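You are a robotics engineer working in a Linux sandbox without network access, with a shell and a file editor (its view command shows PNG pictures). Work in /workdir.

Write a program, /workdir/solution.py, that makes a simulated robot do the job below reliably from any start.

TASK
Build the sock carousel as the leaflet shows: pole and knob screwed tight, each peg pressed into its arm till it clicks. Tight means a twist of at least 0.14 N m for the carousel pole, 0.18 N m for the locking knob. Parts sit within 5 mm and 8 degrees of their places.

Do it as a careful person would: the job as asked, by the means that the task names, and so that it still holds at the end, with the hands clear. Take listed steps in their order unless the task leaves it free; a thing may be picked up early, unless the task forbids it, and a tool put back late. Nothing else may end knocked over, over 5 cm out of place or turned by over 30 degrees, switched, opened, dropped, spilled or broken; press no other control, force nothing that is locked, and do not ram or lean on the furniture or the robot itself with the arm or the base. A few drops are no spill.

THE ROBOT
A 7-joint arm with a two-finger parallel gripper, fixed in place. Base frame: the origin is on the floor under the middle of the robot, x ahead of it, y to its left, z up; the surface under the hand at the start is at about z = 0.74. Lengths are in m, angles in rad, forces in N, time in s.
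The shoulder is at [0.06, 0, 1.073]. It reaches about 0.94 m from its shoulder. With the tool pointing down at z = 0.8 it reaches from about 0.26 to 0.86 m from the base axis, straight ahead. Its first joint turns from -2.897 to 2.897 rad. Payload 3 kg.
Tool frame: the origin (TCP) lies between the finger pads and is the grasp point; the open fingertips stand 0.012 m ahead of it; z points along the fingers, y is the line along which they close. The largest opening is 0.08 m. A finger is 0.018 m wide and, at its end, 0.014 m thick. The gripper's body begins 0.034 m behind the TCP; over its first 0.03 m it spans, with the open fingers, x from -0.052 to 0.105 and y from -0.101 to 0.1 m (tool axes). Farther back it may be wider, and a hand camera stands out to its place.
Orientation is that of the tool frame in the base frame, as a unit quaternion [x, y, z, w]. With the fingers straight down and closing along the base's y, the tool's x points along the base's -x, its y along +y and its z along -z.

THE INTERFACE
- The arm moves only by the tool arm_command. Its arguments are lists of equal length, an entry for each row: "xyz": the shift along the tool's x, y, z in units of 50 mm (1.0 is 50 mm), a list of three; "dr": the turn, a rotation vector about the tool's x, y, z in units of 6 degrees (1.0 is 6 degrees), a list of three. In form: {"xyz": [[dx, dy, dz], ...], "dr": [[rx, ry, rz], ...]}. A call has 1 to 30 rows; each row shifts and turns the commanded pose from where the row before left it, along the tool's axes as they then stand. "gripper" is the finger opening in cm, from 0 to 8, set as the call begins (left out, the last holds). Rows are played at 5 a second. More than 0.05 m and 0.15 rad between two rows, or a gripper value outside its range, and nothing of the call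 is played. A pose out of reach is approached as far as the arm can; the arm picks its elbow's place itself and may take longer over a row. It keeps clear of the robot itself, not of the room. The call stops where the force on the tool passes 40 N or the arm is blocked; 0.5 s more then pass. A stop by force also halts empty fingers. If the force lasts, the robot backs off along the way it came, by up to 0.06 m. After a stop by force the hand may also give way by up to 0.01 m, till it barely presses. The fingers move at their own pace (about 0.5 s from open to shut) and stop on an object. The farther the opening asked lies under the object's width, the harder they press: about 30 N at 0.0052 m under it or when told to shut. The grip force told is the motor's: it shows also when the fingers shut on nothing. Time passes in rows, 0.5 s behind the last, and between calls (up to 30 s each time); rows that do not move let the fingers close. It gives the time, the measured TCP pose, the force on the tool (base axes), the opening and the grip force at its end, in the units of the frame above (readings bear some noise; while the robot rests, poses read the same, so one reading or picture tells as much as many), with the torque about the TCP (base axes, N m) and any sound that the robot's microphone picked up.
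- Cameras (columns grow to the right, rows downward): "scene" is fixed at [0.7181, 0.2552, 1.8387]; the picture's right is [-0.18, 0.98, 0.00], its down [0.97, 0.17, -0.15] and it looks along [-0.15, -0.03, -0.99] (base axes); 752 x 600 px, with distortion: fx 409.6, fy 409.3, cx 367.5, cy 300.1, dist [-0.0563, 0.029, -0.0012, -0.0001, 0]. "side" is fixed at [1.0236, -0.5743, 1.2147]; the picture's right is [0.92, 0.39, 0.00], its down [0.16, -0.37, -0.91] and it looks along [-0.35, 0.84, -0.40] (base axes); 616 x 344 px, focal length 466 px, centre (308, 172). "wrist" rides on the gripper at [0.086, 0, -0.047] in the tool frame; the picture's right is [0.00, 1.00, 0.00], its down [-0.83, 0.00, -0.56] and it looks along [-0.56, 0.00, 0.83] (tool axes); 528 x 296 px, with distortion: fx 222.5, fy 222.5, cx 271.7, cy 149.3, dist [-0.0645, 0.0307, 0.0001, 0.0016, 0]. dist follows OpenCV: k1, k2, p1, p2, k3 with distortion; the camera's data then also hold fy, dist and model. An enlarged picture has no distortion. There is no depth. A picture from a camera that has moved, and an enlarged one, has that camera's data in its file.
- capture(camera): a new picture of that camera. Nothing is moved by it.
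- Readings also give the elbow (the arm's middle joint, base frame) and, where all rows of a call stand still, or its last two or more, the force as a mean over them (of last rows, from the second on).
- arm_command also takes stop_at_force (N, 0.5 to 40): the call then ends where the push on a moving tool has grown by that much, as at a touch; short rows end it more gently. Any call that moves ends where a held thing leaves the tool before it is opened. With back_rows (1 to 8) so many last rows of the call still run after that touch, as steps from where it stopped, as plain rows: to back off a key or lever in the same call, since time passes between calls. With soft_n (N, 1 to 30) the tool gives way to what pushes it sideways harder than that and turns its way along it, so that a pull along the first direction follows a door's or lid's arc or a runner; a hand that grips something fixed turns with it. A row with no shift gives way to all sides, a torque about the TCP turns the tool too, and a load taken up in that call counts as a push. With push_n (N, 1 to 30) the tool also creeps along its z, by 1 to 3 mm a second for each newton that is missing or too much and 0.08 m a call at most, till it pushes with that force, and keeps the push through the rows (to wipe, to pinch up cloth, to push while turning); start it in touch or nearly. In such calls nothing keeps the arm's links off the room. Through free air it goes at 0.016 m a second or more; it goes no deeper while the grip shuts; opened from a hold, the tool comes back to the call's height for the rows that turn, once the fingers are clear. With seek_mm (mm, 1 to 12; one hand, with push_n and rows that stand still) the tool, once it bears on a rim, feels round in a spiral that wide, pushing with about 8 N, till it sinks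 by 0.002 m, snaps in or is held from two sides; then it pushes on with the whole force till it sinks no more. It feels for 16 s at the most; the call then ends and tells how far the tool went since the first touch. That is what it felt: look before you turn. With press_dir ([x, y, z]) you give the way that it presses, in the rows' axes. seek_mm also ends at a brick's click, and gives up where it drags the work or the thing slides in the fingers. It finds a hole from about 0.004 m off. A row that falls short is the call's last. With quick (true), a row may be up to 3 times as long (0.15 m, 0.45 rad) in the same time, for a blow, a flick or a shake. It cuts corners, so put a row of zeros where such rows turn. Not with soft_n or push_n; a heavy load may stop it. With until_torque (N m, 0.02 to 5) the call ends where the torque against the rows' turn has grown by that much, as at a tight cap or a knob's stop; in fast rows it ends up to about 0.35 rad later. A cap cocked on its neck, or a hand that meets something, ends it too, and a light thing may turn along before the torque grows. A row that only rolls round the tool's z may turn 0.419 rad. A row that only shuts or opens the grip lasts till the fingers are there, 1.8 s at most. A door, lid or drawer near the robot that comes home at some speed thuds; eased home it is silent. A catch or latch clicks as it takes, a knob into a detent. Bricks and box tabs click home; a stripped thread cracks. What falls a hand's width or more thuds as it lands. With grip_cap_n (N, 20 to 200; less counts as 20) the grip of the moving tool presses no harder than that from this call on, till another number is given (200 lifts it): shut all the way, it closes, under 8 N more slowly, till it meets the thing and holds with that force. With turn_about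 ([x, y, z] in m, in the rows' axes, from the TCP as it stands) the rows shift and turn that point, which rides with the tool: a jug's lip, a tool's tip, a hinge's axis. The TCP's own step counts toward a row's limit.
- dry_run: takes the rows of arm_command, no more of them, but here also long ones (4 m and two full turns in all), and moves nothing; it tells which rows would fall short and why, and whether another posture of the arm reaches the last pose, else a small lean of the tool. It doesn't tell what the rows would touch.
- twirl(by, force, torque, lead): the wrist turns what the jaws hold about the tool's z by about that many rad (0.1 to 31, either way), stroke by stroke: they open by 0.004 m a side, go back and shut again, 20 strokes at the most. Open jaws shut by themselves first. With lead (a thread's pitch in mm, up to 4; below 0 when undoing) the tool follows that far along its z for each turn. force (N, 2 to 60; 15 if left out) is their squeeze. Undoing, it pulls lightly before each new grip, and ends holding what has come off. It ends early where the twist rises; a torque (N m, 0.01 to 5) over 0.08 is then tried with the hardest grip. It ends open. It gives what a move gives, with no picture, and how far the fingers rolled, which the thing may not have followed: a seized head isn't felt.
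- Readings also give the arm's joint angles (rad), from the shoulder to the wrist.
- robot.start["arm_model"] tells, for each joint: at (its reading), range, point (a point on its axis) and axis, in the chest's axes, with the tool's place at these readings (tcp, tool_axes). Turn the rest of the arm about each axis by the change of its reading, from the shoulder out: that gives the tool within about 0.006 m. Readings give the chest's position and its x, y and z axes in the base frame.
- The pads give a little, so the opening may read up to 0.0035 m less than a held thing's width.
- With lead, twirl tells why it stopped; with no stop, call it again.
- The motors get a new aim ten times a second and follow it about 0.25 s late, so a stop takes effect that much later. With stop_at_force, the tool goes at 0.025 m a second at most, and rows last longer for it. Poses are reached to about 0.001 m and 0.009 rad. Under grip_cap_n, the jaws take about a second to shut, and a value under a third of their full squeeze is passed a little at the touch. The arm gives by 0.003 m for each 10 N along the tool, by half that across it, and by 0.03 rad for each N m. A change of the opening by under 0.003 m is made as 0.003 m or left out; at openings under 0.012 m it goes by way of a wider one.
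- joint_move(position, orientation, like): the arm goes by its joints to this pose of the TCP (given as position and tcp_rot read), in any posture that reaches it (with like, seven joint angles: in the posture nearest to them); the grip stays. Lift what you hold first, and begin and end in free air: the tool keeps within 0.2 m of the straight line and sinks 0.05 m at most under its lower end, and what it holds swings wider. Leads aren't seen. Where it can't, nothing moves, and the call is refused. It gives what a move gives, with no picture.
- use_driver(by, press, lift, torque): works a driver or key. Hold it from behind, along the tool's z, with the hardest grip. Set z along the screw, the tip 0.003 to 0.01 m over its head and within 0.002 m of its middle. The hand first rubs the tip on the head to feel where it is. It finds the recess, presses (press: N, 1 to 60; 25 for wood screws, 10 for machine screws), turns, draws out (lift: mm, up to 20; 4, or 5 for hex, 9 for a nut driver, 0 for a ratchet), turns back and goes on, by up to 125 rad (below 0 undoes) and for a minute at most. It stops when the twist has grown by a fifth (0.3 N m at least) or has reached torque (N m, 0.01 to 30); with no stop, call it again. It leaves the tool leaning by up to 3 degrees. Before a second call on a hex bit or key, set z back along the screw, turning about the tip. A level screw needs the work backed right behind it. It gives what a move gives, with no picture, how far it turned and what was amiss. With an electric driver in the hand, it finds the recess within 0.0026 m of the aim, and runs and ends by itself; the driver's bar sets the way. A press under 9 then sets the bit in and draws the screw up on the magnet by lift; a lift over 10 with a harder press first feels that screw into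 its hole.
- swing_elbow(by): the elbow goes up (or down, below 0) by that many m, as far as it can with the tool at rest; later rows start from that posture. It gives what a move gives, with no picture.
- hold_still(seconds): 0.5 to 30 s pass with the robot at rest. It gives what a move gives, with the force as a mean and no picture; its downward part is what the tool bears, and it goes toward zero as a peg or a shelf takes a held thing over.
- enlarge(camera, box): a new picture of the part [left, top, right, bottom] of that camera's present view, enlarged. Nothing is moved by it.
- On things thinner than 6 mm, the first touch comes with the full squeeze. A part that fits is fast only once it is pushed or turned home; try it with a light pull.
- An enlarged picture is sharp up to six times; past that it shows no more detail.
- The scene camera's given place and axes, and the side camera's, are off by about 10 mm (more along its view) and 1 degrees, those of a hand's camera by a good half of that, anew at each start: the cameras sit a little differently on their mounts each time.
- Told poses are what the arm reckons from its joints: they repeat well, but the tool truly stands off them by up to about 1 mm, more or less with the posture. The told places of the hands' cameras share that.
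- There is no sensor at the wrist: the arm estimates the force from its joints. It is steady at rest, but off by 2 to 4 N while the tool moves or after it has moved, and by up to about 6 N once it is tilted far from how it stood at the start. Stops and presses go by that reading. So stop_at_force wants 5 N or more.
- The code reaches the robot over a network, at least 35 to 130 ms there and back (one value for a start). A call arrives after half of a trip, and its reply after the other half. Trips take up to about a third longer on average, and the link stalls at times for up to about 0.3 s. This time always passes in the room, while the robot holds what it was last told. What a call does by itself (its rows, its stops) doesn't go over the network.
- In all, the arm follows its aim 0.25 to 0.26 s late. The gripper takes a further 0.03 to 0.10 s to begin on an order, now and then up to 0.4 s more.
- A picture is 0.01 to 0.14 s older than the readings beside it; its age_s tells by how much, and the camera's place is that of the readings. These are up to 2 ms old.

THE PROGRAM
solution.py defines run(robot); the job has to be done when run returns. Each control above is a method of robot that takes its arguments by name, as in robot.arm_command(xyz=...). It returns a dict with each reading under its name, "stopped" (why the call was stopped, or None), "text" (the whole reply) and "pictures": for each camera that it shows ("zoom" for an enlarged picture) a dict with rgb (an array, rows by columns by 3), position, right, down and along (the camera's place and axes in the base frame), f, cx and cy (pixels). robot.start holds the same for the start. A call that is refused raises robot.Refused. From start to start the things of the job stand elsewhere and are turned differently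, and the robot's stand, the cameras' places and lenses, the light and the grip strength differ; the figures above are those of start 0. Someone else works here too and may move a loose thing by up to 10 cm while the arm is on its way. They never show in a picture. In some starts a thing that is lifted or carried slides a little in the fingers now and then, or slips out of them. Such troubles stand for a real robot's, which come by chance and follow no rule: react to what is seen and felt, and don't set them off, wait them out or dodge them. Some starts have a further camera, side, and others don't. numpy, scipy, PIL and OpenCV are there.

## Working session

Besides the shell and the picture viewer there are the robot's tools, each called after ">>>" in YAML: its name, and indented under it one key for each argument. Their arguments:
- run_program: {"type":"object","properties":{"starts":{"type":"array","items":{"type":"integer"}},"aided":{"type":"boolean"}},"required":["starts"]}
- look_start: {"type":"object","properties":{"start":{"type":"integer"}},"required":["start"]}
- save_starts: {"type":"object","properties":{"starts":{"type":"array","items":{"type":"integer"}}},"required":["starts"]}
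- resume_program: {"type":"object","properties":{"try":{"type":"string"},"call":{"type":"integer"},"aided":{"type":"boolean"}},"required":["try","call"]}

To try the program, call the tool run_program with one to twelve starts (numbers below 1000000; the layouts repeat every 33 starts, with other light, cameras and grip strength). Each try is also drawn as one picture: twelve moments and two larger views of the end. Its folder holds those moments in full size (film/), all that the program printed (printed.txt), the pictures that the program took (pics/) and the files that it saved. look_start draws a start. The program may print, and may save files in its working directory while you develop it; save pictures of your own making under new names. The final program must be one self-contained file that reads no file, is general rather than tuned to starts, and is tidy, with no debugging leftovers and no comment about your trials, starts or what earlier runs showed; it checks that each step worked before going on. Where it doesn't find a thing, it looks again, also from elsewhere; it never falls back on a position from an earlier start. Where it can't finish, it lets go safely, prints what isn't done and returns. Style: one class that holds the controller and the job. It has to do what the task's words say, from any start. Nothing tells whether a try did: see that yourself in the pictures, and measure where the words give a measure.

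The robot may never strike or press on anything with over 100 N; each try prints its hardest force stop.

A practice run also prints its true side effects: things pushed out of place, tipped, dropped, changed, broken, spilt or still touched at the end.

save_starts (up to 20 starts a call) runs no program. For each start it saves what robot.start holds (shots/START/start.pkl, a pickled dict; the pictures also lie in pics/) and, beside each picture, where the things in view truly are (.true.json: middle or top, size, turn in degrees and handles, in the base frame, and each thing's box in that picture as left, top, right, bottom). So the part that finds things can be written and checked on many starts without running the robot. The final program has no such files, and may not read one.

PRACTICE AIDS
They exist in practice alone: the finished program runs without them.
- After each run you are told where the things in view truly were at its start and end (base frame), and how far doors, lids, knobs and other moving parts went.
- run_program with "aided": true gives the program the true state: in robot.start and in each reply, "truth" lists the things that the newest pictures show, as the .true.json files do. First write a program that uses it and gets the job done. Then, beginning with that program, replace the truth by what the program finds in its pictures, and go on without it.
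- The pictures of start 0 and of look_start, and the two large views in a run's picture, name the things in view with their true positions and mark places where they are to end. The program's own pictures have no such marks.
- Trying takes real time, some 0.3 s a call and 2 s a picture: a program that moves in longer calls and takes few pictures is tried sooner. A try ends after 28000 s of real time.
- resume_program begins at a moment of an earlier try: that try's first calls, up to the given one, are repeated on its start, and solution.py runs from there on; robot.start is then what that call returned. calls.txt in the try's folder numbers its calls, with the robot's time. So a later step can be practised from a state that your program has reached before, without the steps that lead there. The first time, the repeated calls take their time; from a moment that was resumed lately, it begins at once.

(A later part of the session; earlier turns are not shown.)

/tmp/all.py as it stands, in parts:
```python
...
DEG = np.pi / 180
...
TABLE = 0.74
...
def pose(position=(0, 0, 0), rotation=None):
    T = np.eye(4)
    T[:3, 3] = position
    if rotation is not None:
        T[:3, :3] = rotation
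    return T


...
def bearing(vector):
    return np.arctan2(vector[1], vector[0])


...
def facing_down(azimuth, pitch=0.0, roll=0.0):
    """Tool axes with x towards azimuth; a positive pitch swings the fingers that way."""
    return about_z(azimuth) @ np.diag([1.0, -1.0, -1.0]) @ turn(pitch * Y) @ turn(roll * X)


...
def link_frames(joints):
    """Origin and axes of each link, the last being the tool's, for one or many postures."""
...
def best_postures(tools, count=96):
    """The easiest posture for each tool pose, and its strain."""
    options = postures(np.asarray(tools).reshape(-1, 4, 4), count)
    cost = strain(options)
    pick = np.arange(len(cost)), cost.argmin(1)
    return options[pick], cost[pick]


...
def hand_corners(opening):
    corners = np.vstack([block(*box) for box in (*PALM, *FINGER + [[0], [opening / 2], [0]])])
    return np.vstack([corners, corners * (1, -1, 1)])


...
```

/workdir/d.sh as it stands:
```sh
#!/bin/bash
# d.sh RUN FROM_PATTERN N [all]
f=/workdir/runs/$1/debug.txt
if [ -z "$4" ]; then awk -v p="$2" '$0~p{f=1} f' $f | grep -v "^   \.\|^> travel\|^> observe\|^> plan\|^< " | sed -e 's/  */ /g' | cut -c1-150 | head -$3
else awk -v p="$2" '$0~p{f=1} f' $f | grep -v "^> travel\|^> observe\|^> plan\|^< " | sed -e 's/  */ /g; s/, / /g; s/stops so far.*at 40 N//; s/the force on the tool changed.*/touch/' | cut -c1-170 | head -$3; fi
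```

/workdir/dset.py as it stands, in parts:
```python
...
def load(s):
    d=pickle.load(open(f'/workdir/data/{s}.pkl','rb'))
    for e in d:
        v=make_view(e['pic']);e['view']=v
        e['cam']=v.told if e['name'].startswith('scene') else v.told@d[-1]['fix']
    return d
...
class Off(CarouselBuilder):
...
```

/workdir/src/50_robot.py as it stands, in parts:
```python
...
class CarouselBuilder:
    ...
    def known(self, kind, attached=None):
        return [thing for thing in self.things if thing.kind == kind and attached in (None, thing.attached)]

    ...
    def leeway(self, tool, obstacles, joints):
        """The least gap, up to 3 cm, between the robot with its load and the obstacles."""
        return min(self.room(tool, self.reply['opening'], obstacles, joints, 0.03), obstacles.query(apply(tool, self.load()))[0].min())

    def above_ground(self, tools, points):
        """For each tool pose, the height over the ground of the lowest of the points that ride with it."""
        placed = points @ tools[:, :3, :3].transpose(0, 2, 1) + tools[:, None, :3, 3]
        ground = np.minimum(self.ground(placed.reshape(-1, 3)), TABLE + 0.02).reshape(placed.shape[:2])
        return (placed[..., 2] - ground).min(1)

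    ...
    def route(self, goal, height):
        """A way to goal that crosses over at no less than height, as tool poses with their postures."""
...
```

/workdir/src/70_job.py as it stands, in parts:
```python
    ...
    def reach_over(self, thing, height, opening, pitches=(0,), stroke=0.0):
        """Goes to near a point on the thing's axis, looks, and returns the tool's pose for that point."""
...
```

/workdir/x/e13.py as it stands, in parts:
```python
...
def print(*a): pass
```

>>> run_program:
  starts: [1,2,3,4,6,11]

```text
start 1: the program ran to its end; ended at 263 s after 76 calls; force stops 0; side effects: none; picture: runs/025_start1/film.png
truly, at the start (base frame, m): weighted carousel foot middle [0.304, 0.587, 0.761], turned 112.0 degrees; slotted hub middle [0.569, 0.587, 0.764], turned -36.0 degrees; carousel arm middle [0.002, 0.473, 0.755], turned -14.0 degrees; carousel arm middle [0.016, 0.528, 0.755], turned -14.0 degrees; carousel arm middle [0.029, 0.582, 0.755], turned -14.0 degrees; carousel arm middle [0.043, 0.636, 0.755], turned -14.0 degrees; carousel arm middle [0.057, 0.691, 0.755], turned -14.0 degrees; carousel pole middle [0.663, 0.561, 0.759], turned -149.0 degrees; locking knob middle [0.629, 0.5, 0.76], turned -17.0 degrees; swivel peg middle [0.498, 0.446, 0.777], turned -17.0 degrees; swivel peg middle [0.546, 0.431, 0.777], turned -17.0 degrees; swivel peg middle [0.703, 0.483, 0.752], turned 169.0 degrees; swivel peg middle [0.594, 0.453, 0.753], turned 96.0 degrees; swivel peg middle [0.604, 0.4, 0.753], turned 45.0 degrees; green arm tray middle [0.029, 0.582, 0.746], turned -14.0 degrees
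truly, at the end (base frame, m): weighted carousel foot middle [0.304, 0.587, 0.761], turned 111.0 degrees; slotted hub middle [0.569, 0.587, 0.764], turned -36.0 degrees; carousel arm middle [0.002, 0.473, 0.755], turned -14.0 degrees; carousel arm middle [0.016, 0.528, 0.755], turned -14.0 degrees; carousel arm middle [0.029, 0.582, 0.755], turned -14.0 degrees; carousel arm middle [0.043, 0.636, 0.755], turned -14.0 degrees; carousel arm middle [0.057, 0.691, 0.755], turned -14.0 degrees; carousel pole middle [0.304, 0.587, 0.856], turned 9.0 degrees; locking knob middle [0.629, 0.5, 0.76], turned -17.0 degrees; swivel peg middle [0.498, 0.446, 0.777], turned -17.0 degrees; swivel peg middle [0.546, 0.431, 0.777], turned -17.0 degrees; swivel peg middle [0.703, 0.483, 0.752], turned 169.0 degrees; swivel peg middle [0.594, 0.453, 0.753], turned 97.0 degrees; swivel peg middle [0.604, 0.4, 0.753], turned 45.0 degrees; green arm tray middle [0.029, 0.582, 0.746], turned -14.0 degrees; leaflet middle [0.579, 0.82, 0.873], turned -7.0 degrees
The carousel is not finished, for there is no free way for the hand. Still to be fitted: pole, hub, arm, arm, arm, arm, arm, knob, peg, peg, peg, peg, peg.
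t 263.1 cpu 56 ['travel@261: there is no free way for the hand', 'travel@261: there is no free way for the hand', 'travel@261: there is no free way for the hand']

start 2: the program ran to its end; ended at 1020 s after 432 calls; force stops 0; side effects: none; picture: runs/025_start2/film.png
truly, at the start (base frame, m): weighted carousel foot middle [0.344, 0.492, 0.761], turned -91.0 degrees; slotted hub middle [0.526, 0.572, 0.76], turned -24.0 degrees; carousel arm middle [0.053, 0.414, 0.755], turned -3.0 degrees; carousel arm middle [0.056, 0.47, 0.755], turned -3.0 degrees; carousel arm middle [0.059, 0.525, 0.755], turned -3.0 degrees; carousel arm middle [0.062, 0.581, 0.755], turned -3.0 degrees; carousel arm middle [0.064, 0.637, 0.755], turned -3.0 degrees; carousel pole middle [0.733, 0.461, 0.759], turned 150.0 degrees; locking knob middle [0.779, 0.391, 0.76], turned -101.0 degrees; swivel peg middle [0.573, 0.322, 0.777], turned -9.0 degrees; swivel peg middle [0.622, 0.314, 0.777], turned -9.0 degrees; swivel peg middle [0.708, 0.413, 0.752], turned 24.0 degrees; swivel peg middle [0.752, 0.338, 0.752], turned 2.0 degrees; swivel peg middle [0.702, 0.352, 0.752], turned 34.0 degrees; green arm tray middle [0.059, 0.525, 0.746], turned -3.0 degrees
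truly, at the end (base frame, m): weighted carousel foot middle [0.348, 0.491, 0.761], turned -95.0 degrees; slotted hub middle [0.348, 0.491, 0.91], turned 170.0 degrees; carousel arm middle [0.267, 0.506, 0.904], turned 170.0 degrees; carousel arm middle [0.336, 0.572, 0.904], turned 98.0 degrees; carousel arm middle [0.406, 0.433, 0.904], turned -45.0 degrees; carousel arm middle [0.421, 0.528, 0.904], turned 27.0 degrees; carousel arm middle [0.309, 0.418, 0.904], turned -117.0 degrees; carousel pole middle [0.348, 0.491, 0.856], turned -17.0 degrees; locking knob middle [0.348, 0.491, 0.933], turned -82.0 degrees; swivel peg middle [0.47, 0.553, 0.885], turned 123.0 degrees; swivel peg middle [0.328, 0.626, 0.885], turned -98.0 degrees; swivel peg middle [0.444, 0.394, 0.885], turned 18.0 degrees; swivel peg middle [0.284, 0.37, 0.885], turned -14.0 degrees; swivel peg middle [0.213, 0.515, 0.885], turned 102.0 degrees; green arm tray middle [0.059, 0.525, 0.746], turned -3.0 degrees
The carousel is built.
t 1019.6 cpu 144 ['calibrate@31: the views of the foot do not agree']

start 3: the program ran to its end; ended at 914 s after 403 calls; force stops 0; side effects: none; picture: runs/025_start3/film.png
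truly, at the start (base frame, m): weighted carousel foot middle [0.442, 0.372, 0.761], turned 133.0 degrees; slotted hub middle [0.669, 0.248, 0.764], turned -50.0 degrees; carousel arm middle [0.212, 0.47, 0.755], turned -33.0 degrees; carousel arm middle [0.242, 0.517, 0.755], turned -33.0 degrees; carousel arm middle [0.273, 0.563, 0.755], turned -33.0 degrees; carousel arm middle [0.304, 0.61, 0.755], turned -33.0 degrees; carousel arm middle [0.334, 0.657, 0.755], turned -33.0 degrees; carousel pole middle [0.743, 0.141, 0.759], turned 96.0 degrees; locking knob middle [0.631, 0.138, 0.76], turned -50.0 degrees; swivel peg middle [0.491, 0.164, 0.777], turned -50.0 degrees; swivel peg middle [0.524, 0.126, 0.777], turned -50.0 degrees; swivel peg middle [0.685, 0.178, 0.752], turned 118.0 degrees; swivel peg middle [0.63, 0.063, 0.752], turned 122.0 degrees; swivel peg middle [0.665, 0.057, 0.753], turned 154.0 degrees; green peg tray middle [0.636, 0.155, 0.767], turned -50.0 degrees
truly, at the end (base frame, m): weighted carousel foot middle [0.442, 0.372, 0.761], turned 133.0 degrees; slotted hub middle [0.442, 0.372, 0.91], turned 81.0 degrees; carousel arm middle [0.478, 0.298, 0.904], turned -64.0 degrees; carousel arm middle [0.523, 0.385, 0.904], turned 9.0 degrees; carousel arm middle [0.369, 0.41, 0.904], turned 153.0 degrees; carousel arm middle [0.384, 0.315, 0.904], turned -135.0 degrees; carousel arm middle [0.454, 0.454, 0.904], turned 82.0 degrees; carousel pole middle [0.442, 0.372, 0.856], turned 16.0 degrees; locking knob middle [0.442, 0.372, 0.933], turned -29.0 degrees; swivel peg middle [0.577, 0.394, 0.885], turned 26.0 degrees; swivel peg middle [0.462, 0.508, 0.885], turned -16.0 degrees; swivel peg middle [0.321, 0.435, 0.885], turned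 79.0 degrees; swivel peg middle [0.345, 0.276, 0.885], turned 40.0 degrees; swivel peg middle [0.502, 0.249, 0.885], turned -129.0 degrees; green arm tray middle [0.273, 0.563, 0.746], turned -33.0 degrees; green peg tray middle [0.645, 0.148, 0.767], turned -47.0 degrees
The carousel is built.
t 914.3 cpu 102 []

start 4: the program ran to its end; ended at 1041 s after 387 calls; force stops 0; side effects: none; picture: runs/025_start4/film.png
truly, at the start (base frame, m): weighted carousel foot middle [0.479, 0.314, 0.761], turned -95.0 degrees; slotted hub middle [0.684, 0.193, 0.764], turned 63.0 degrees; carousel arm middle [0.146, 0.358, 0.755], turned -40.0 degrees; carousel arm middle [0.182, 0.401, 0.755], turned -40.0 degrees; carousel arm middle [0.218, 0.444, 0.755], turned -40.0 degrees; carousel arm middle [0.254, 0.487, 0.755], turned -40.0 degrees; carousel arm middle [0.29, 0.529, 0.755], turned -40.0 degrees; carousel pole middle [0.745, 0.12, 0.759], turned 38.0 degrees; locking knob middle [0.655, 0.078, 0.76], turned -113.0 degrees; swivel peg middle [0.524, 0.094, 0.777], turned -33.0 degrees; swivel peg middle [0.566, 0.067, 0.777], turned -33.0 degrees; swivel peg middle [0.731, -0.016, 0.76], turned -128.0 degrees; swivel peg middle [0.687, 0.004, 0.752], turned -72.0 degrees; swivel peg middle [0.757, 0.025, 0.759], turned -138.0 degrees; green arm tray middle [0.218, 0.444, 0.746], turned -40.0 degrees
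truly, at the end (base frame, m): weighted carousel foot middle [0.458, 0.246, 0.761], turned -99.0 degrees; slotted hub middle [0.459, 0.247, 0.91], turned -145.0 degrees; carousel arm middle [0.393, 0.296, 0.904], turned 144.0 degrees; carousel arm middle [0.482, 0.168, 0.904], turned -73.0 degrees; carousel arm middle [0.392, 0.199, 0.904], turned -144.0 degrees; carousel arm middle [0.541, 0.245, 0.904], turned -1.0 degrees; carousel arm middle [0.485, 0.324, 0.904], turned 71.0 degrees; carousel pole middle [0.458, 0.246, 0.856], turned 26.0 degrees; locking knob middle [0.458, 0.246, 0.933], turned -124.0 degrees; swivel peg middle [0.524, 0.094, 0.777], turned -34.0 degrees; swivel peg middle [0.595, 0.245, 0.885], turned -41.0 degrees; swivel peg middle [0.498, 0.116, 0.885], turned 49.0 degrees; swivel peg middle [0.349, 0.328, 0.885], turned 63.0 degrees; swivel peg middle [0.503, 0.376, 0.885], turned 97.0 degrees; green arm tray middle [0.218, 0.444, 0.746], turned -40.0 degrees
The carousel is not finished, for no grasp reaches the peg. Still to be fitted: peg.
t 1041.1 cpu 327 ['calibrate@26: the views of the foot do not agree', 'plan@1010: no grasp reaches the peg', 'plan@1010: no grasp reaches the peg', 'plan@1010: no grasp reaches the peg', 'plan@1010: no grasp reaches the peg', 'plan@1010: no grasp reaches the peg']

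start 6: the program ran to its end; ended at 1287 s after 510 calls; force stops 0; side effects: none; picture: runs/025_start6/film.png
truly, at the start (base frame, m): weighted carousel foot middle [0.366, 0.599, 0.761], turned 174.0 degrees; slotted hub middle [0.569, 0.588, 0.764], turned 87.0 degrees; carousel arm middle [0.035, 0.498, 0.755], turned -19.0 degrees; carousel arm middle [0.054, 0.551, 0.755], turned -19.0 degrees; carousel arm middle [0.072, 0.604, 0.755], turned -19.0 degrees; carousel arm middle [0.09, 0.657, 0.755], turned -19.0 degrees; carousel arm middle [0.108, 0.71, 0.755], turned -19.0 degrees; carousel pole middle [0.613, 0.479, 0.759], turned -173.0 degrees; locking knob middle [0.697, 0.436, 0.76], turned -101.0 degrees; swivel peg middle [0.498, 0.424, 0.777], turned -15.0 degrees; swivel peg middle [0.546, 0.411, 0.777], turned -15.0 degrees; swivel peg middle [0.733, 0.505, 0.756], turned 165.0 degrees; swivel peg middle [0.676, 0.565, 0.752], turned -104.0 degrees; swivel peg middle [0.618, 0.524, 0.752], turned 77.0 degrees; green peg tray middle [0.621, 0.5, 0.767], turned -15.0 degrees
truly, at the end (base frame, m): weighted carousel foot middle [0.363, 0.596, 0.761], turned 167.0 degrees; slotted hub middle [0.363, 0.596, 0.91], turned -49.0 degrees; carousel arm middle [0.417, 0.533, 0.904], turned -50.0 degrees; carousel arm middle [0.322, 0.524, 0.904], turned -120.0 degrees; carousel arm middle [0.283, 0.615, 0.904], turned 166.0 degrees; carousel arm middle [0.357, 0.678, 0.904], turned 94.0 degrees; carousel arm middle [0.438, 0.629, 0.904], turned 24.0 degrees; carousel pole middle [0.363, 0.596, 0.856], turned 143.0 degrees; locking knob middle [0.363, 0.596, 0.933], turned 169.0 degrees; swivel peg middle [0.353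, 0.732, 0.885], turned -58.0 degrees; swivel peg middle [0.488, 0.65, 0.885], turned -17.0 degrees; swivel peg middle [0.295, 0.477, 0.885], turned -18.0 degrees; swivel peg middle [0.23, 0.628, 0.885], turned -82.0 degrees; swivel peg middle [0.452, 0.491, 0.885], turned -10.0 degrees; green arm tray middle [0.072, 0.604, 0.746], turned -19.0 degrees; green peg tray middle [0.616, 0.5, 0.767], turned -14.0 degrees
The carousel is built.
t 1287.3 cpu 185 ['insert@417: the arm does not go in', 'insert@926: the peg does not go in', 'insert@953: the peg does not go in', 'insert@980: the peg does not go in', 'pick@1106: the fingers met something on their way to the peg', 'insert@1221: the peg does not go in']

start 11: the program ran to its end; ended at 807 s after 362 calls; force stops 0; side effects: none; picture: runs/025_start11/film.png
truly, at the start (base frame, m): weighted carousel foot middle [0.469, 0.413, 0.761], turned -177.0 degrees; slotted hub middle [0.719, 0.306, 0.764], turned -113.0 degrees; carousel arm middle [0.162, 0.455, 0.755], turned -26.0 degrees; carousel arm middle [0.186, 0.505, 0.755], turned -26.0 degrees; carousel arm middle [0.211, 0.556, 0.755], turned -26.0 degrees; carousel arm middle [0.235, 0.606, 0.755], turned -26.0 degrees; carousel arm middle [0.259, 0.657, 0.755], turned -26.0 degrees; carousel pole middle [0.845, 0.197, 0.83], turned -8.0 degrees; locking knob middle [0.704, 0.1, 0.76], turned 51.0 degrees; swivel peg middle [0.581, 0.135, 0.777], turned -27.0 degrees; swivel peg middle [0.626, 0.113, 0.777], turned -27.0 degrees; swivel peg middle [0.77, 0.097, 0.753], turned 20.0 degrees; swivel peg middle [0.807, 0.227, 0.752], turned 172.0 degrees; swivel peg middle [0.775, 0.198, 0.752], turned -2.0 degrees; green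 arm tray middle [0.211, 0.556, 0.746], turned -26.0 degrees
truly, at the end (base frame, m): weighted carousel foot middle [0.469, 0.413, 0.761], turned 179.0 degrees; slotted hub middle [0.469, 0.413, 0.91], turned -126.0 degrees; carousel arm middle [0.517, 0.347, 0.904], turned -54.0 degrees; carousel arm middle [0.547, 0.439, 0.904], turned 18.0 degrees; carousel arm middle [0.39, 0.437, 0.904], turned 164.0 degrees; carousel arm middle [0.421, 0.347, 0.904], turned -126.0 degrees; carousel arm middle [0.468, 0.495, 0.904], turned 91.0 degrees; carousel pole middle [0.469, 0.413, 0.856], turned -159.0 degrees; locking knob middle [0.469, 0.413, 0.933], turned 58.0 degrees; swivel peg middle [0.598, 0.456, 0.885], turned -178.0 degrees; swivel peg middle [0.467, 0.55, 0.885], turned 68.0 degrees; swivel peg middle [0.338, 0.452, 0.885], turned -156.0 degrees; swivel peg middle [0.389, 0.302, 0.885], turned -68.0 degrees; swivel peg middle [0.55, 0.303, 0.885], turned -20.0 degrees; green arm tray middle [0.211, 0.556, 0.746], turned -26.0 degrees
The carousel is built.
t 807.3 cpu 59 []
```

```bash
cd /workdir && ./d.sh 025_start1 "screw_pole" 60 a
```

```text
> screw_pole pole
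> twirl pole 0.152 0.026
 .39 141.5 [351.7 586.3 874.4] F [-0.5 0.7 -4.0] Mz 0.12 o 0.0261 q [0.6 1.2 0.4 1.0 0.5 1.8 -2.3]
 .40 146.2 [308.2 587.6 969.5] F [-0.3 1.4 1.0] Mz 0.04 o 0.0261 q [0.9 0.4 0.3 1.8 -0.1 0.9 -1.6]
look 17
 fit pole [17] match [0.92] n 95 [-1.6 -0.1 2.1] [ 0. -0. -0. -0.] at [304.8 587.3 775.2] tilt 0.1
 .41 147.3 [305.5 586.8 951.6] F [1.5 1.8 -0.2] Mz 0.02 o 0.0261 q [0.9 0.4 0.3 1.8 -0.1 0.9 -1.6]
 .42 148.9 [305.7 587.1 926.8] F [1.8 -1.4 2.2] Mz 0.26 o 0.0261 q [0.9 0.4 0.3 1.9 -0.2 0.9 -1.6]
 .43 149.7 [305.4 587.2 927.2] F [1.7 -1.5 2.1] Mz 0.26 o 0.0261 q [0.9 0.4 0.3 1.9 -0.2 0.9 -1.6]
 .44 150.5 [305.6 587.1 927.2] F [1.6 -1.5 2.3] Mz 0.23 o 0.0261 q [0.9 0.4 0.3 1.9 -0.1 0.9 -1.6]
 .45 151.3 [304.7 587.9 927.4] F [1.4 -1.4 1.4] Mz 0.2 o 0.0261 q [0.9 0.4 0.3 1.9 -0.1 0.9 -1.6]
 .46 211.4 [304.4 586.6 924.5] F [1.6 0.4 -1.2] Mz 0.15 o 0.0198 q [1.7 0.5 -0.6 1.9 0.4 0.9 2.1] fingers rolled: 13.265 strokes: 9
 .47 212.2 [304.4 586.6 924.5] F [1.7 0.4 -1.0] Mz 0.14 o 0.0258 q [1.7 0.5 -0.6 1.9 0.4 0.9 2.1]
 .48 213.2 [304.5 586.2 970.7] F [-0.8 0.2 -1.0] Mz -0.02 o 0.0258 q [1.8 0.5 -0.7 1.8 0.4 1.0 2.1]
> twirl pole 0.152 0.026
 .49 220.2 [ 305.9 583.3 1021.1] F [0.5 0.6 -0.6] Mz 0.01 o 0.0258 q [1.5 0.3 -0.4 1.8 0.2 1.1 -1.3]
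 .50 224.6 [304.6 587.5 970. ] F [0.1 1.8 0.9] Mz 0.03 o 0.0258 q [1.3 0.4 -0.1 1.8 0.1 0.9 -3.3]
look 18
 fit pole [18] match [0.94] n 88 [-0.8 -0.1 -0.6] [-0. -0. 0. 0.] at [304. 587.2 771.9] tilt 0.1
 .51 225.5 [304.8 587.6 949.5] F [2.7 1.8 0.2] Mz 0.09 o 0.0258 q [1.3 0.4 -0.1 1.9 0.1 0.9 -3.3]
 .52 227.3 [303.9 587.9 923.8] F [1.2 -1.5 -1.1] Mz 0.0 o 0.0258 q [1.3 0.4 -0.1 1.9 0.1 0.8 -3.3]
 .53 228.1 [303.9 587.8 924. ] F [1.2 -1.7 -1.3] Mz 0.0 o 0.0258 q [1.3 0.4 -0.1 1.9 0.1 0.8 -3.3]
 .54 258.6 [304.3 587.4 922.4] F [1.1 -1.6 -0.4] Mz 0.11 o 0.0198 q [1.4 0.4 -0.2 1.9 0.1 0.8 1.9] fingers rolled: 11.554 strokes: 4
 .55 259.8 [304.3 587.4 922.4] F [0.8 -1.6 -0.4] Mz 0.12 o 0.0258 q [1.4 0.4 -0.2 1.9 0.1 0.8 1.9]
 .56 260.8 [304.4 587.1 966.7] F [0.8 -0.7 -1.0] Mz 0.02 o 0.0258 q [1.4 0.4 -0.2 1.8 0.1 0.9 1.9]
> tighten_pole pole
 .57 261.8 [304.5 587.2 967. ] F [0.9 -0.2 -1.3] Mz -0.01 o 0.0498 q [1.4 0.4 -0.2 1.8 0.1 0.9 1.9]
! travel RuntimeError('there is no free way for the hand')
> screw_pole pole
> tighten_pole pole
! travel RuntimeError('there is no free way for the hand')
> screw_pole pole
> tighten_pole pole
! travel RuntimeError('there is no free way for the hand')
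 .58 263.1 [ 304.7 587.4 1066.5] F [1.2 0.6 -2.1] Mz 0.03 o 0.0498 q [1.4 0.3 -0.2 1.7 0.1 1.2 2.0]
```

View /workdir/runs/025_start4/film.png

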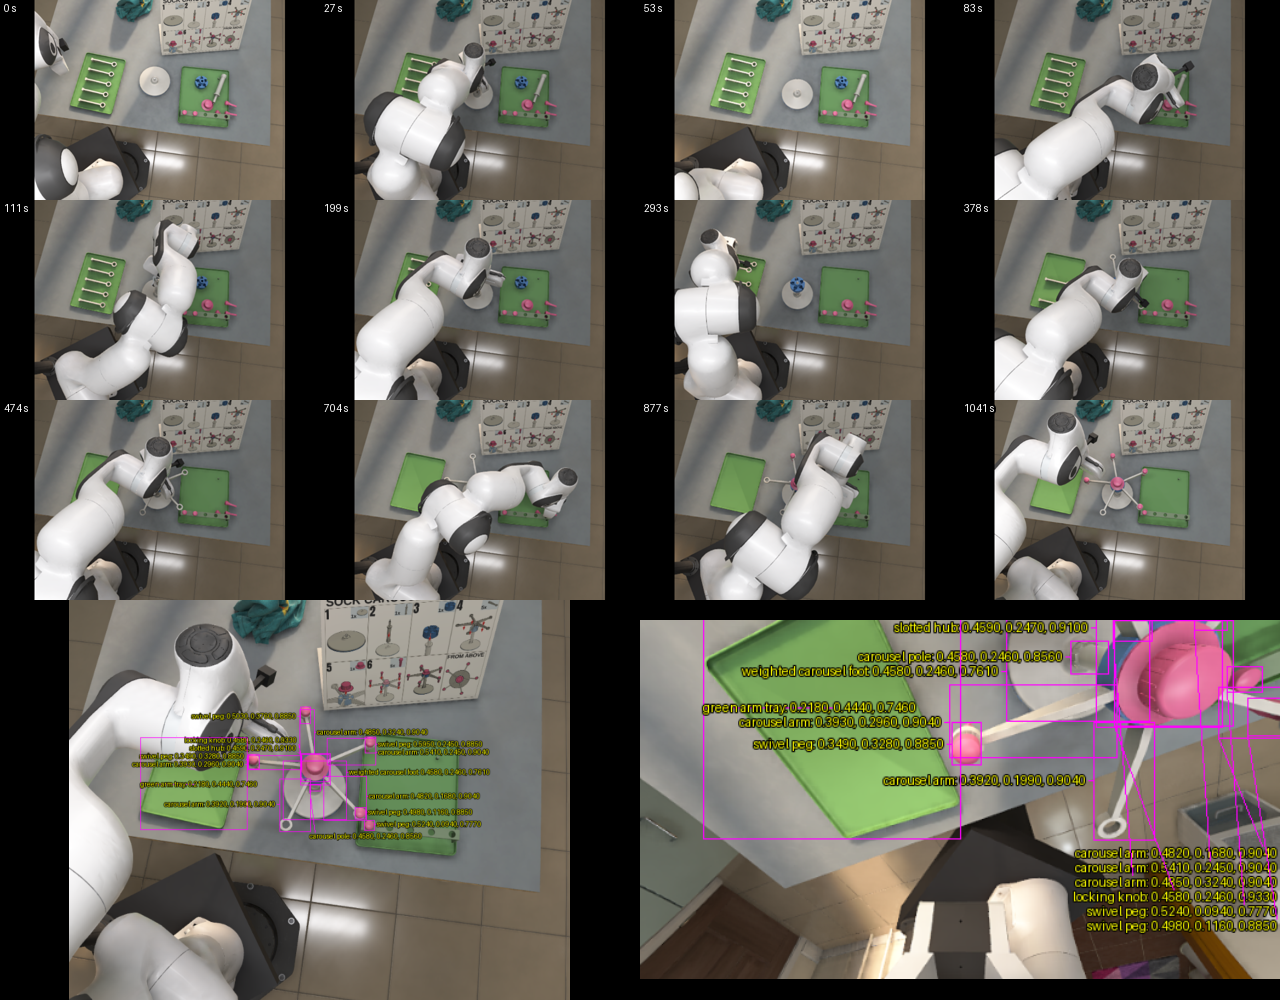

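```bash
cd /workdir && cat t.py lib.py dset.py lv.py; ls x data shots | head -80; nproc
```

```text
from dset import *
def scene(s):
    th=alltruth(s);d=load(s);c=Off(d[-1]['fix']);fixtures(c,th)
    for name in ('arms','pegs2','pegs0','pegs1'):
        if get(d,name): c.observe(revive(get(d,name)['view']))
    return c,th
def desc(p,pl):
    T=p.path[0];G=inverse(p.in_hand)
    return 'c%.1f sl%d/%d w%d+%d%s'%(p.cost,np.arccos(-T[2,2])/DEG,np.arccos(-pl.tool[2,2])/DEG,p.width/MM,round((p.opening-p.width)/MM),'' if len(p.path)==2 else ' x%d'%len(p.path))
if __name__=='__main__':
  for s in map(int,sys.argv[1:]):
    c=Off();c.things=pickle.load(open('data/scenes.pkl','rb'))[s];out=[];[setattr(t,'misses',[]) for t in c.things];c.add_to_carousel(c.known('foot')[0]);t0=time.time()
    c.search=lambda k:None
    for kind,n in PART_COUNTS.items():
        o=[];t1=time.time()
        if not c.open_sockets(kind): break
        for _ in range(min(n,len(c.known(kind)))):
            try:
                for tr in range(3):
                    p=c.plan(kind);t=p.thing;t.in_hand=p.in_hand;t.width=p.width;c.held=t;pl=c.first_placing([p.socket]);c.held=None
                    o.append(desc(p,pl)+('' if p.socket.base else ' ROUGH' if p.rough else ' STAGE'));t.pose=pl.seat.copy()
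                    if p.socket.base: break
            except RuntimeError as e: o.append('NONE');break
            if kind=='pole': t.pose=pose(t.pose[:3,3]-.005*Z)
            if kind=='peg': t.pose[2,3]-=.0145
            c.sockets=[k for k in c.sockets if k is not p.socket];c.add_to_carousel(t)
        if kind in('pole','peg') or max(o,default='z')>'c1.3' or 'NONE' in o: out.append(kind+' %.0fs: '%(time.time()-t1)+', '.join([a for a in o if a>'c1' or a=='NONE'] if kind!='arm' or 'NONE' in o or 'STAGE' in str(o) else [max(o)]))
    print(s,'%.0fs'%(time.time()-t0),' | '.join(out),flush=True)
import glob,pickle,json,time,sys
open('/tmp/all.py','w').write(_s:=''.join(open(_f).read() for _f in sorted(glob.glob('/workdir/src/[0-8]*.py'))));exec(compile(_s,'/tmp/all.py','exec'))
np.set_printoptions(precision=4,suppress=True,linewidth=170)
def draw(view,items,scale=1,label=''):
    im=cv2.resize(view.rgb,None,fx=scale,fy=scale,interpolation=cv2.INTER_CUBIC)
    for it in items:
        shape,T=it[:2]
        p,n,s=expected_edges(shape,T,view,it[2] if len(it)>2 else ())
        for w in pixels(view,apply(T,p)): cv2.circle(im,tuple(np.rint(((w+.5)*scale-.5)*16).astype(int)),12,(255,255,0) if shape.colour!='white' else (255,0,0),-1,cv2.LINE_AA,4)
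    cv2.putText(im,label,(3,14),0,.5,(0,255,255),1)
    return im
def sheet(ims,cols,out='/workdir/v/a.png'):
    h=max(i.shape[0] for i in ims);w=max(i.shape[1] for i in ims);M=np.zeros((h*((len(ims)+cols-1)//cols),w*cols,3),np.uint8)
    for k,i in enumerate(ims): M[k//cols*h:k//cols*h+i.shape[0],k%cols*w:k%cols*w+i.shape[1]]=i
    cv2.imwrite(out,M[...,::-1])
from lib import *
def load(s):
    d=pickle.load(open(f'/workdir/data/{s}.pkl','rb'))
    for e in d:
        v=make_view(e['pic']);e['view']=v
        e['cam']=v.told if e['name'].startswith('scene') else v.told@d[-1]['fix']
    return d
def get(d,name):
    r=[e for e in d if e['name']==name];return r[0] if r else None
def truth(d):
    th={}
    for e in d:
        for t in e['truth'] or []: th[(t['name'],tuple(t['centre']))]=t
    return list(th.values())
def alltruth(s):
    import ortho
    th={}
    for t in ortho.things(s)+truth(load(s)): th[(t['name'],tuple(np.round(t['centre'],2)))]=t
    return list(th.values())
MOUNT=pose([.0863,-.0003,-.0466],np.array([[0,1,0],[-.8269,0,-.5623],[-.5623,0,.8269]]).T)
class Off(CarouselBuilder):
    def __init__(self,err=np.eye(4)):
        self.things=[];self.sockets=[];self.held=None;self.aim=pose((.5,.3,1.1),facing_down(np.pi));self.wide=Record(f=222.5,centre=np.array([271.,149]),size=np.array([528,296]));self.camera_error=err;self.mount=MOUNT
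def revive(v,opening=80):
    v.smooth=cv2.GaussianBlur(v.rgb.astype(np.float32),(0,0),.8)
    if not hasattr(v,'fingers'): v.fingers=make_shape('black',finger_solids(opening,1)+finger_solids(opening,-1),spacing=50)
    return v
CENTRE={'arm':(.083,0,.011),'pole':(0,0,.086),'peg':(0,0,.03),'hub':(0,0,.02),'knob':(0,0,.016),'foot':(0,0,.021),'leaflet':(0,0,.133),'arm tray':(0,0,.006),'peg tray':(0,0,.027)}
NAMES={'arm':'carousel arm','pole':'carousel pole','peg':'swivel peg','hub':'slotted hub','knob':'locking knob','foot':'weighted carousel foot','leaflet':'leaflet','arm tray':'arm tray','peg tray':'peg tray'}
def compare(kind,T,th):
    c=apply(T,CENTRE[kind]);cand=[t for t in th if NAMES[kind] in t['name']]
    if not cand: return 'notruth',0
    t=min(cand,key=lambda t:np.linalg.norm(c-t['centre']));d=(c-t['centre'])/MM
    tilt=np.arccos(T[2,2])/DEG;s='%s d%s'%(kind,np.round(d).astype(int).tolist())
    if kind in('arm','leaflet','arm tray','peg tray'): s+=' y%.0f'%wrapped(bearing(T[:3,0])/DEG-t['yaw'],180 if kind=='arm tray' else 360)
    if kind in('peg','pole'): s+=' t%.0f/%d'%(tilt,t['tilt'])
    return s,np.linalg.norm(d)
def fixtures(c,th):
    for k in FIXTURES:
        for t in th:
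            if NAMES[k] in t['name']:
                T=pose(t['centre'][:2]+[TABLE],about_z(t['yaw']*DEG));c.things.append(Record(kind=k,pose=T,attached=False,view=None,failures=0));break
from dset import *
# usage: lv.py RUN n n RUN n ...  -> views with their fits ('12r' = raw)
ims=[]
for a in sys.argv[1:]:
    if '_' in a: L=pickle.load(open(f'runs/{a}/log.pkl','rb'));continue
    n=int(a.rstrip('r'));v=revive(L[n]['view']);last={}
    for k,T,m in v.fits: last[(k,tuple(np.round(apply(T,SHAPES[k].cloud.mean(0))/.03)))]=(k,T,m)
    ims.append(draw(v,[] if 'r' in a else [(SHAPES[k],T) for k,T,m in last.values()],1,f'{n}'))
sheet(ims,min(len(ims),3 if len(ims)!=4 else 2))
data:
0.pkl
1.pkl
10.pkl
11.pkl
12.pkl
13.pkl
14.pkl
15.pkl
16.pkl
17.pkl
18.pkl
19.pkl
2.pkl
3.pkl
4.pkl
5.pkl
6.pkl
7.pkl
8.pkl
9.pkl
scenes.pkl

shots:
0
1
10
11
12
13
14
15
16
17
18
19
2
3
4
5
6
7
8
9

x:
base.py
ctl.py
dev.py
e1.py
e10.py
e11.py
e12.py
e13.py
e14.py
e2.py
e3.py
e4.py
e5.py
e6.py
e7.py
e8.py
e9.py
full.py
kin.py
s1.py
2
```

```bash
cd /workdir && cat > t3.py <<'E'
from dset import *
L=pickle.load(open('runs/025_start1/log.pkl','rb'))
c=Off();c.things=[Record(kind=k,pose=T,attached=k in('foot','pole'),misses=[]) for k,T in L[-1]['things']]
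q=np.array([1.4,.4,-.2,1.8,.1,.9,1.9]);p,R=link_frames(q)[-1]
c.aim=c.tool=pose((.3045,.5872,.967),facing_down(bearing(R[:,0])));c.joints=q;c.reply={'opening':.05}
c.grip=lambda o:None;c.raise_elbow=lambda:None
def travel(goal):
    self=c
    print('goal',goal,best_postures(goal))
    obstacles, riding, best = self.obstacles(), np.vstack([self.load(), hand_corners(self.reply['opening'])]), None
    for height in TABLE + np.array([0, 0.12, 0.18, 0.24, 0.3, 0.36, 0.44]):
        way = self.route(goal, height)
        if way is None: print(height,None);continue
        tools = np.array([T for T, _ in way])
        gaps = np.minimum([self.leeway(T, obstacles, q) for T, q in way], self.above_ground(tools, riding) / 1.5)
        print(height,np.round(gaps*1e3).astype(int))
c.travel=travel
pole=c.known('pole')[0];pole.pose[2,3]=.77
c.reach_over(pole,.119,.05,(50,55),63*DEG)
for t in c.things: print(t.kind,t.pose[:3,3])
E
python3 t3.py
```

```text
goal [[-0.5567 -0.5    -0.6634  0.3347]
 [-0.3214  0.866  -0.383   0.6046]
 [ 0.766   0.     -0.6428  0.9179]
 [ 0.      0.      0.      1.    ]] (array([[nan, nan, nan, nan, nan, nan, nan]]), array([inf]))
0.74 None
0.86 None
0.9199999999999999 None
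0.98 None
1.04 None
1.1 None
1.18 None
arm tray [0.0293 0.5795 0.74  ]
peg tray [0.6243 0.5166 0.74  ]
leaflet [0.5348 0.8291 0.74  ]
foot [0.3056 0.5873 0.7396]
arm [-0.0362  0.6564  0.7439]
arm [-0.0641  0.5483  0.744 ]
arm [-0.0502  0.602   0.744 ]
arm [-0.0223  0.7106  0.7439]
arm [-0.0784  0.493   0.7439]
hub [0.5688 0.5874 0.744 ]
knob [0.6287 0.4992 0.744 ]
peg [0.5449 0.4312 0.747 ]
peg [0.6738 0.4881 0.7481]
peg [0.4967 0.4461 0.747 ]
peg [0.5773 0.4776 0.748 ]
pole [0.3048 0.5873 0.77  ]
```

```bash
cd /workdir && grep -n "^!" runs/025_start6/debug.txt; awk 'NR>=330 && NR<=420' runs/025_start6/debug.txt >/dev/null; n=$(grep -n "^! insert" runs/025_start6/debug.txt | head -1 | cut -d: -f1); sed -n "$((n-28)),$((n+25))p" runs/025_start6/debug.txt | sed -e 's/  */ /g; s/, / /g; s/ q \[[^]]*\]//' | cut -c1-200
```

```text
400:! insert RuntimeError('the arm does not go in')
729:! insert RuntimeError('the peg does not go in')
750:! insert RuntimeError('the peg does not go in')
770:! insert RuntimeError('the peg does not go in')
852:! pick RuntimeError('the fingers met something on their way to the peg')
929:! insert RuntimeError('the peg does not go in')
947:! insert RuntimeError('the peg does not go in')
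look 41
> observe
 fit arm [41] match [1.] n 76 [-0.9 0.3 0.1] [-0.4 -0.9 0.1 -0. ] at [-24.3 578.2 743.4] tilt 0.8
> plan arm
 plan arm [ 51. 552. 753.] c0.4 slant 15 lean 0 w7 o21 2 in_hand [44.3 -0.1 30. ]
 .145 378.6 [ 23.9 562. 821. ] F [1.1 -0.9 -0.3] Mz -0.02 o 0.021
 .146 381.6 [ 22.7 562.1 760.4] F [-0.2 -0.2 0.7] Mz 0.02 o 0.021
 .147 382.6 [ 23.5 562.1 760.8] F [-0.1 0.2 1.3] Mz 0.05 o 0.0062
 .148 385.6 [ 23. 561.5 821.7] F [0.9 -2.1 -0.9] Mz -0.03 o 0.0062
> insert
> travel
 .149 392.7 [227.8 576.7 978.8] F [0.2 0.8 -2.5] Mz 0.03 o 0.0062
 .150 396.5 [343.5 553. 952.1] F [1.8 -0.8 0.0] Mz 0.16 o 0.0062
look 42
 fit arm [42] match [0.88] n 42 [-0.6 -0. -0.2] [ 0. 0. -1.5 0. ] at [365.5 598.5 936.7] tilt 1.7
 fit hub [42] match [0.89] n 216 [ 0.2 0.7 -0.1] [0. 0. 2.1 0. ] at [366.4 598.5 891.5] tilt 0.1
 .151 397.5 [346.3 552.8 943.8] F [2.2 -0.5 0.4] Mz 0.07 o 0.0062
look 43
 fit arm [43] match [0.84] n 43 [-0.8 -0. -0. ] [-0. -0.4 -1.3 0. ] at [365.7 598.7 926.8] tilt 0.1
 fit hub [43] match [0.92] n 236 [-0.3 -0.1 -0.2] [-0. -0. 0.1 0. ] at [366.4 598.7 891.3] tilt 0.1
 .152 398.5 [347. 552.6 938.2] F [2.3 -1.3 1.2] Mz 0.03 o 0.0062
 .153 399.4 [347. 552.6 938.2] F [2.3 -1.2 0.8] Mz 0.02 o 0.0062
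 .154 400.2 [346.9 552.6 938.2] F [2.1 -1.3 0.9] Mz 0.03 o 0.0062
 .155 401.0 [346.8 553.5 938.2] F [1.6 -1.7 1.2] Mz 0.05 o 0.0062
 .156 402.3 [346.4 553.5 934.2] F [0.7 -2.0 3.2] Mz -0.03 o 0.0062 stopped in row 3: the force on the tool changed by as much as was asked; the commanded pose now lies on the ro
 .157 413.9 [341.5 553.1 918.6] F [1.8 -1.2 0.9] Mz -0.03 o 0.0062 the tool went since the first touch: [-0.005 -0.0002 -0.0154] stopped in row 2: it sank and bears again or is held from two sides; th
 .158 415.0 [342.5 552.9 918.4] F [0.9 -2.0 0.7] Mz -0.15 o 0.0062 stopped in row 2: the force on the tool changed by as much as was asked; the commanded pose now lies on the ro
 .159 417.1 [342.8 552.6 948.5] F [5.3 -3.3 -2.7] Mz -0.23 o 0.0062
! insert RuntimeError('the arm does not go in')
> attach arm
> insert
> travel
 .160 418.6 [345.7 553.5 949.6] F [1.0 -1.4 -1.3] Mz 0.02 o 0.0062
look 44
 fit arm [44] match [0.88] n 41 [-1. -0.4 -0. ] [-0. -0.2 -2.3 0. ] at [365.1 599.5 933.8] tilt 1.0
 fit hub [44] match [0.92] n 225 [-0.2 -0.2 0.1] [-0. -0. -5.7 -0. ] at [366.3 599. 891.4] tilt 0.1
 .161 419.6 [342.6 555.8 942.9] F [1.3 1.1 0.1] Mz 0.03 o 0.0062
look 45
 fit arm [45] match [0.81] n 42 [-1. -0.7 0.3] [-0.1 -0.9 -2.9 -0. ] at [365.6 599.8 927. ] tilt 0.5
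 fit hub [45] match [0.94] n 238 [-0.1 0. 0.1] [-0. -0. -0.1 -0. ] at [366.3 599. 891.5] tilt 0.1
 .162 420.6 [342.1 555.8 938.1] F [0.9 0.4 -1.1] Mz 0.04 o 0.0062
 .163 421.4 [342. 555.7 938.2] F [0.9 0.4 -1.0] Mz 0.04 o 0.0062
 .164 422.4 [343.3 555.5 937.8] F [2.0 -0.8 -1.4] Mz 0.03 o 0.0062
 .165 423.2 [342.8 555.7 937.8] F [2.2 -1.1 -1.7] Mz 0.07 o 0.0062
 .166 424.5 [342.8 555.5 934.2] F [2.2 -0.8 1.9] Mz -0.01 o 0.0062 stopped in row 3: the force on the tool changed by as much as was asked; the commanded pose now lies on the ro
 .167 435.4 [342.1 553.1 915.8] F [2.9 -0.4 -0.1] Mz 0.06 o 0.0062 the tool went since the first touch: [-0.0005 -0.0023 -0.0182] stopped in row 2: it sank and bears again or is held from two sides; t
 .168 436.7 [341.8 553.8 915. ] F [2.1 -1.9 -1.4] Mz 0.01 o 0.0062 stopped in row 2: the force on the tool changed by as much as was asked; the commanded pose now lies on the ro
> release
 .169 437.5 [342. 552.5 915.2] F [2.1 -2.0 -0.2] Mz 0.01 o 0.0172
 .170 438.7 [337.9 542.6 958.9] F [1.9 0.5 1.3] Mz -0.06 o 0.0172
> check_seated arm arm
look 46
 fit arm [46] match [0.92] n 109 [ 0.9 0.6 -1.1] [-0.4 -0. -0. 0. ] at [367.2 599.5 896.3] tilt 3.1
> attach knob
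```

```bash
cd /workdir && for s in 2 3 4 6 11; do echo -n "$s: "; awk '/^> attach/{k=$3} /since the first touch/{match($0,/touch: \[[^]]*\]/); printf "%s%s ", k, substr($0,RSTART+7,RLENGTH-7)}' runs/025_start$s/debug.txt | sed 's/0\.0*//g;s/, /,/g'; echo; done; cat > s.sh <<'E'
#!/bin/bash
# s.sh RUN from to
sed -n "$2,$3p" /workdir/runs/$1/debug.txt | grep -v "^> travel\|^> observe\|^> plan\|^< " | sed -e 's/  */ /g; s/, / /g; s/ q \[[^]]*\]//; s/the force on the tool changed.*/touch/; s/the tool went since the first touch/went/' | cut -c1-170
E
chmod +x s.sh; ./s.sh 025_start6 690 775
```

```text
2: arm[,12,-223] arm[-22,18,-217] arm[-8,2,-216] 
3: arm[-14,-13,-222] arm[-18,-23,-13] peg[25,-16,-39] 
4: arm[3,-17,-2] 
6: arm[16,4,-222] arm[-29,-42,-198] arm[-5,-2,-154] arm[-5,-23,-182] peg[-7,6,-7] peg[-4,2,-7] peg[3,-2,-9] peg[-1,,-391] peg[7,-29,-6] peg[1,1,-15] peg[-41,-1,-388] 
11: arm[12,9,-22] 
 .287 866.0 [ 64. 644.5 802.8] F [-0.4 -1.9 -1.0] Mz 0.05 o 0.0324
> pick peg
 plan peg [ 64. 652. 755.] c1.3 slant 15 lean 0 w22 o36 2 in_hand [-47.8 0. 23.4]
 .288 870.3 [ 63.9 644.7 802.7] F [-0.3 -1.8 -1.1] Mz 0.05 o 0.0356
 .289 877.1 [ 63.6 665.9 859.9] F [0.7 -1.8 -1.2] Mz -0.07 o 0.0356
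 .290 877.9 [ 63.3 665.6 819. ] F [1.8 -1.0 0.7] Mz 0.09 o 0.0356
look 68
 fit peg [68] match [0.97] n 59 [ 4.2 -0.1 -0.4] [ 0.2 -0.9 16.2 7.2] at [ 78.6 616.4 748.9] tilt 81.8
 fit peg [67 68] match [0. 0.98] n 61 [ 0.3 -0. -0.1] [ 0.1 -1.1 1.4 -4.1] at [ 79.9 616.6 748.9] tilt 82.0
 plan peg [ 68. 652. 754.] c1.0 slant 15 lean 0 w22 o36 2 in_hand [-47.9 0. 23.3]
 .291 882.0 [ 63.4 665.2 818.7] F [2.6 0.8 -1.4] Mz -0.13 o 0.0356
 .292 882.8 [ 63.6 666.4 818.9] F [1.7 -0.1 -1.1] Mz -0.1 o 0.0356
 .293 885.9 [ 63.6 666.5 758.9] F [0.2 -0.8 -0.5] Mz 0.01 o 0.0356
 .294 886.9 [ 63.6 666.5 759. ] F [0.0 -0.7 -0.4] Mz 0.03 o 0.0206
 .295 889.9 [ 63.9 666.5 819.6] F [2.0 0.1 -0.2] Mz -0.15 o 0.0206
> insert
 .296 896.8 [180.6 633. 981.4] F [0.6 2.1 -2.2] Mz -0.33 o 0.0206
 .297 900.5 [226.8 619.2 971.5] F [0.9 -0.3 -0.4] Mz -0.26 o 0.0206
look 69
 fit peg [69] match [1.] n 26 [-0.2 -0.1 -0.3] [-0. 0.1 -0.1 1. ] at [228.6 617.8 918. ] tilt 0.3
 fit arm [69] match [0.84] n 61 [ 0. -2.8 0.2] [ 0.3 0.1 -0.6 -0. ] at [364. 599.3 897.2] tilt 1.6
 .298 901.6 [226.2 622. 964.7] F [-1.1 -1.4 -0.9] Mz -0.11 o 0.0206
look 70
 fit peg [70] match [1.] n 25 [ 0. -0.1 -0.3] [-0. 0.1 -0.2 -4.9] at [228. 620.4 911.4] tilt 0.2
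 fit arm [70] match [0.83] n 64 [-0. -0.9 -0.1] [-0. -0.1 -0.5 -0. ] at [363.9 598.9 896.8] tilt 1.5
 .299 902.6 [227.2 622.9 959.4] F [-0.5 -0.1 -0.5] Mz -0.27 o 0.0206
 .300 903.5 [227.4 622.9 959.7] F [-0.9 -0.8 -0.5] Mz -0.2 o 0.0206
 .301 904.3 [226.5 622.5 959.4] F [-0.6 -0.8 -1.2] Mz -0.24 o 0.0206
 .302 905.1 [227.1 622.7 959.8] F [-0.5 0.0 -0.2] Mz -0.23 o 0.0206
 .303 906.5 [226.9 623. 954. ] F [-0.5 -0.3 2.1] Mz -0.11 o 0.0206 stopped in row 4: touch
 .304 923.5 [226.1 623. 953.1] F [4.9 -0.1 3.5] Mz -0.36 o 0.0206 went: [-0.0007 0.0006 -0.0007]
 .305 924.6 [226.4 623.7 953.3] F [3.8 1.2 3.4] Mz -0.47 o 0.0206 stopped in row 3: touch
 .306 926.1 [224.5 623.2 970.3] F [-0.5 1.8 -0.7] Mz -0.4 o 0.0206
! insert RuntimeError('the peg does not go in')
> attach peg
> insert
 .307 927.3 [225. 622.7 970.3] F [-0.5 0.3 -0.3] Mz -0.23 o 0.0206
look 71
 fit peg [71] match [1.] n 25 [ 0.1 -0.4 -0.3] [-0. 0.1 -0.2 -1. ] at [226.6 620.9 917.2] tilt 0.2
 fit arm [71] match [0.63] n 62 [ 0. -1.2 0.1] [ 0. 0.1 -0.6 -0. ] at [363.8 598.7 897.1] tilt 1.5
 .308 928.5 [226.2 623.1 963.8] F [-0.2 0.5 1.4] Mz -0.16 o 0.0206
look 72
 fit peg [72] match [0.96] n 24 [ 0. -0.5 -0.2] [-0. 0.1 -0.2 -1.2] at [227.8 621.8 910.7] tilt 0.2
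 fit arm [72] match [0.66] n 65 [ 0. -0.6 0.1] [-0.1 0.1 -0.5 -0. ] at [363.7 598.2 897.5] tilt 1.6
 .309 929.5 [227.1 624.4 960. ] F [0.5 1.3 0.6] Mz -0.28 o 0.0206
 .310 930.4 [227. 624.3 959.8] F [0.4 0.8 0.5] Mz -0.25 o 0.0206
 .311 931.2 [228.3 624.4 959.9] F [1.2 -0.1 1.6] Mz -0.26 o 0.0206
 .312 932.0 [227.4 624.6 960.1] F [0.7 -0.8 1.0] Mz -0.18 o 0.0206
 .313 933.5 [227.2 624.9 953.3] F [-0.4 0.6 1.8] Mz -0.2 o 0.0206 stopped in row 4: touch
 .314 950.5 [226.7 624.6 952.3] F [3.3 0.0 5.7] Mz -0.33 o 0.0206 went: [-0.0004 0.0002 -0.0007]
 .315 951.6 [227. 624.6 952.5] F [4.6 -0.9 3.8] Mz -0.24 o 0.0206 stopped in row 3: touch
 .316 953.0 [225.7 624.4 971. ] F [1.6 0.5 -1.5] Mz -0.39 o 0.0206
! insert RuntimeError('the peg does not go in')
> attach peg
> insert
 .317 954.5 [226.4 624.2 971.5] F [1.2 -0.6 1.4] Mz -0.22 o 0.0206
look 73
 fit peg [73] match [0.92] n 24 [-0.1 -0.4 -0.2] [-0. 0.1 -0.1 3.2] at [228.2 623. 918.2] tilt 0.4
 fit arm [73] match [0.82] n 62 [-0. -1.2 -0. ] [-0. -0.1 -0.6 -0. ] at [363.7 597.9 897.2] tilt 1.5
 .318 955.6 [226.6 624.8 964. ] F [1.0 -1.1 -0.4] Mz -0.15 o 0.0206
look 74
 fit peg [74] match [0.88] n 26 [ 0. -0.3 -0.3] [-0. 0.1 -0.1 -0.1] at [228.4 623.4 910.8] tilt 0.4
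 fit arm [74] match [0.95] n 65 [-0. -0.4 -0.1] [-0. -0.2 -0.2 -0. ] at [363.7 597.7 896.7] tilt 1.3
 .319 956.6 [226.5 625.3 959.6] F [0.8 0.0 0.9] Mz -0.14 o 0.0206
 .320 957.4 [227.8 625.5 959.8] F [1.0 -0.2 0.6] Mz -0.18 o 0.0206
 .321 958.2 [227.6 625.9 959.8] F [1.8 0.0 0.3] Mz -0.23 o 0.0206
 .322 959.1 [227.7 625.8 959.7] F [1.5 0.8 -0.6] Mz -0.33 o 0.0206
 .323 960.5 [227.5 626.2 952.8] F [0.6 0.8 2.8] Mz -0.29 o 0.0206 stopped in row 4: touch
 .324 977.7 [227.9 626. 951.7] F [1.6 1.2 8.5] Mz -0.25 o 0.0206 went: [0.0003 -0.0002 -0.0009]
 .325 978.9 [228.4 625.8 951.8] F [1.0 -1.0 4.5] Mz -0.02 o 0.0206 stopped in row 3: touch
 .326 980.3 [226. 626.4 970.9] F [2.2 2.0 -0.7] Mz -0.5 o 0.0206
! insert RuntimeError('the peg does not go in')
> attach peg
> put_down False
 .327 997.9 [104.2 626.5 983.8] F [0.0 -0.7 0.1] Mz -0.08 o 0.0206
 .328 1001.9 [ 48.9 659.9 788.8] F [1.6 -0.9 0.4] Mz 0.01 o 0.0204
```

```bash
cd /workdir && python3 lv.py 025_start6 69 70 72 74 69r 74r
```

```text
(no output)
```

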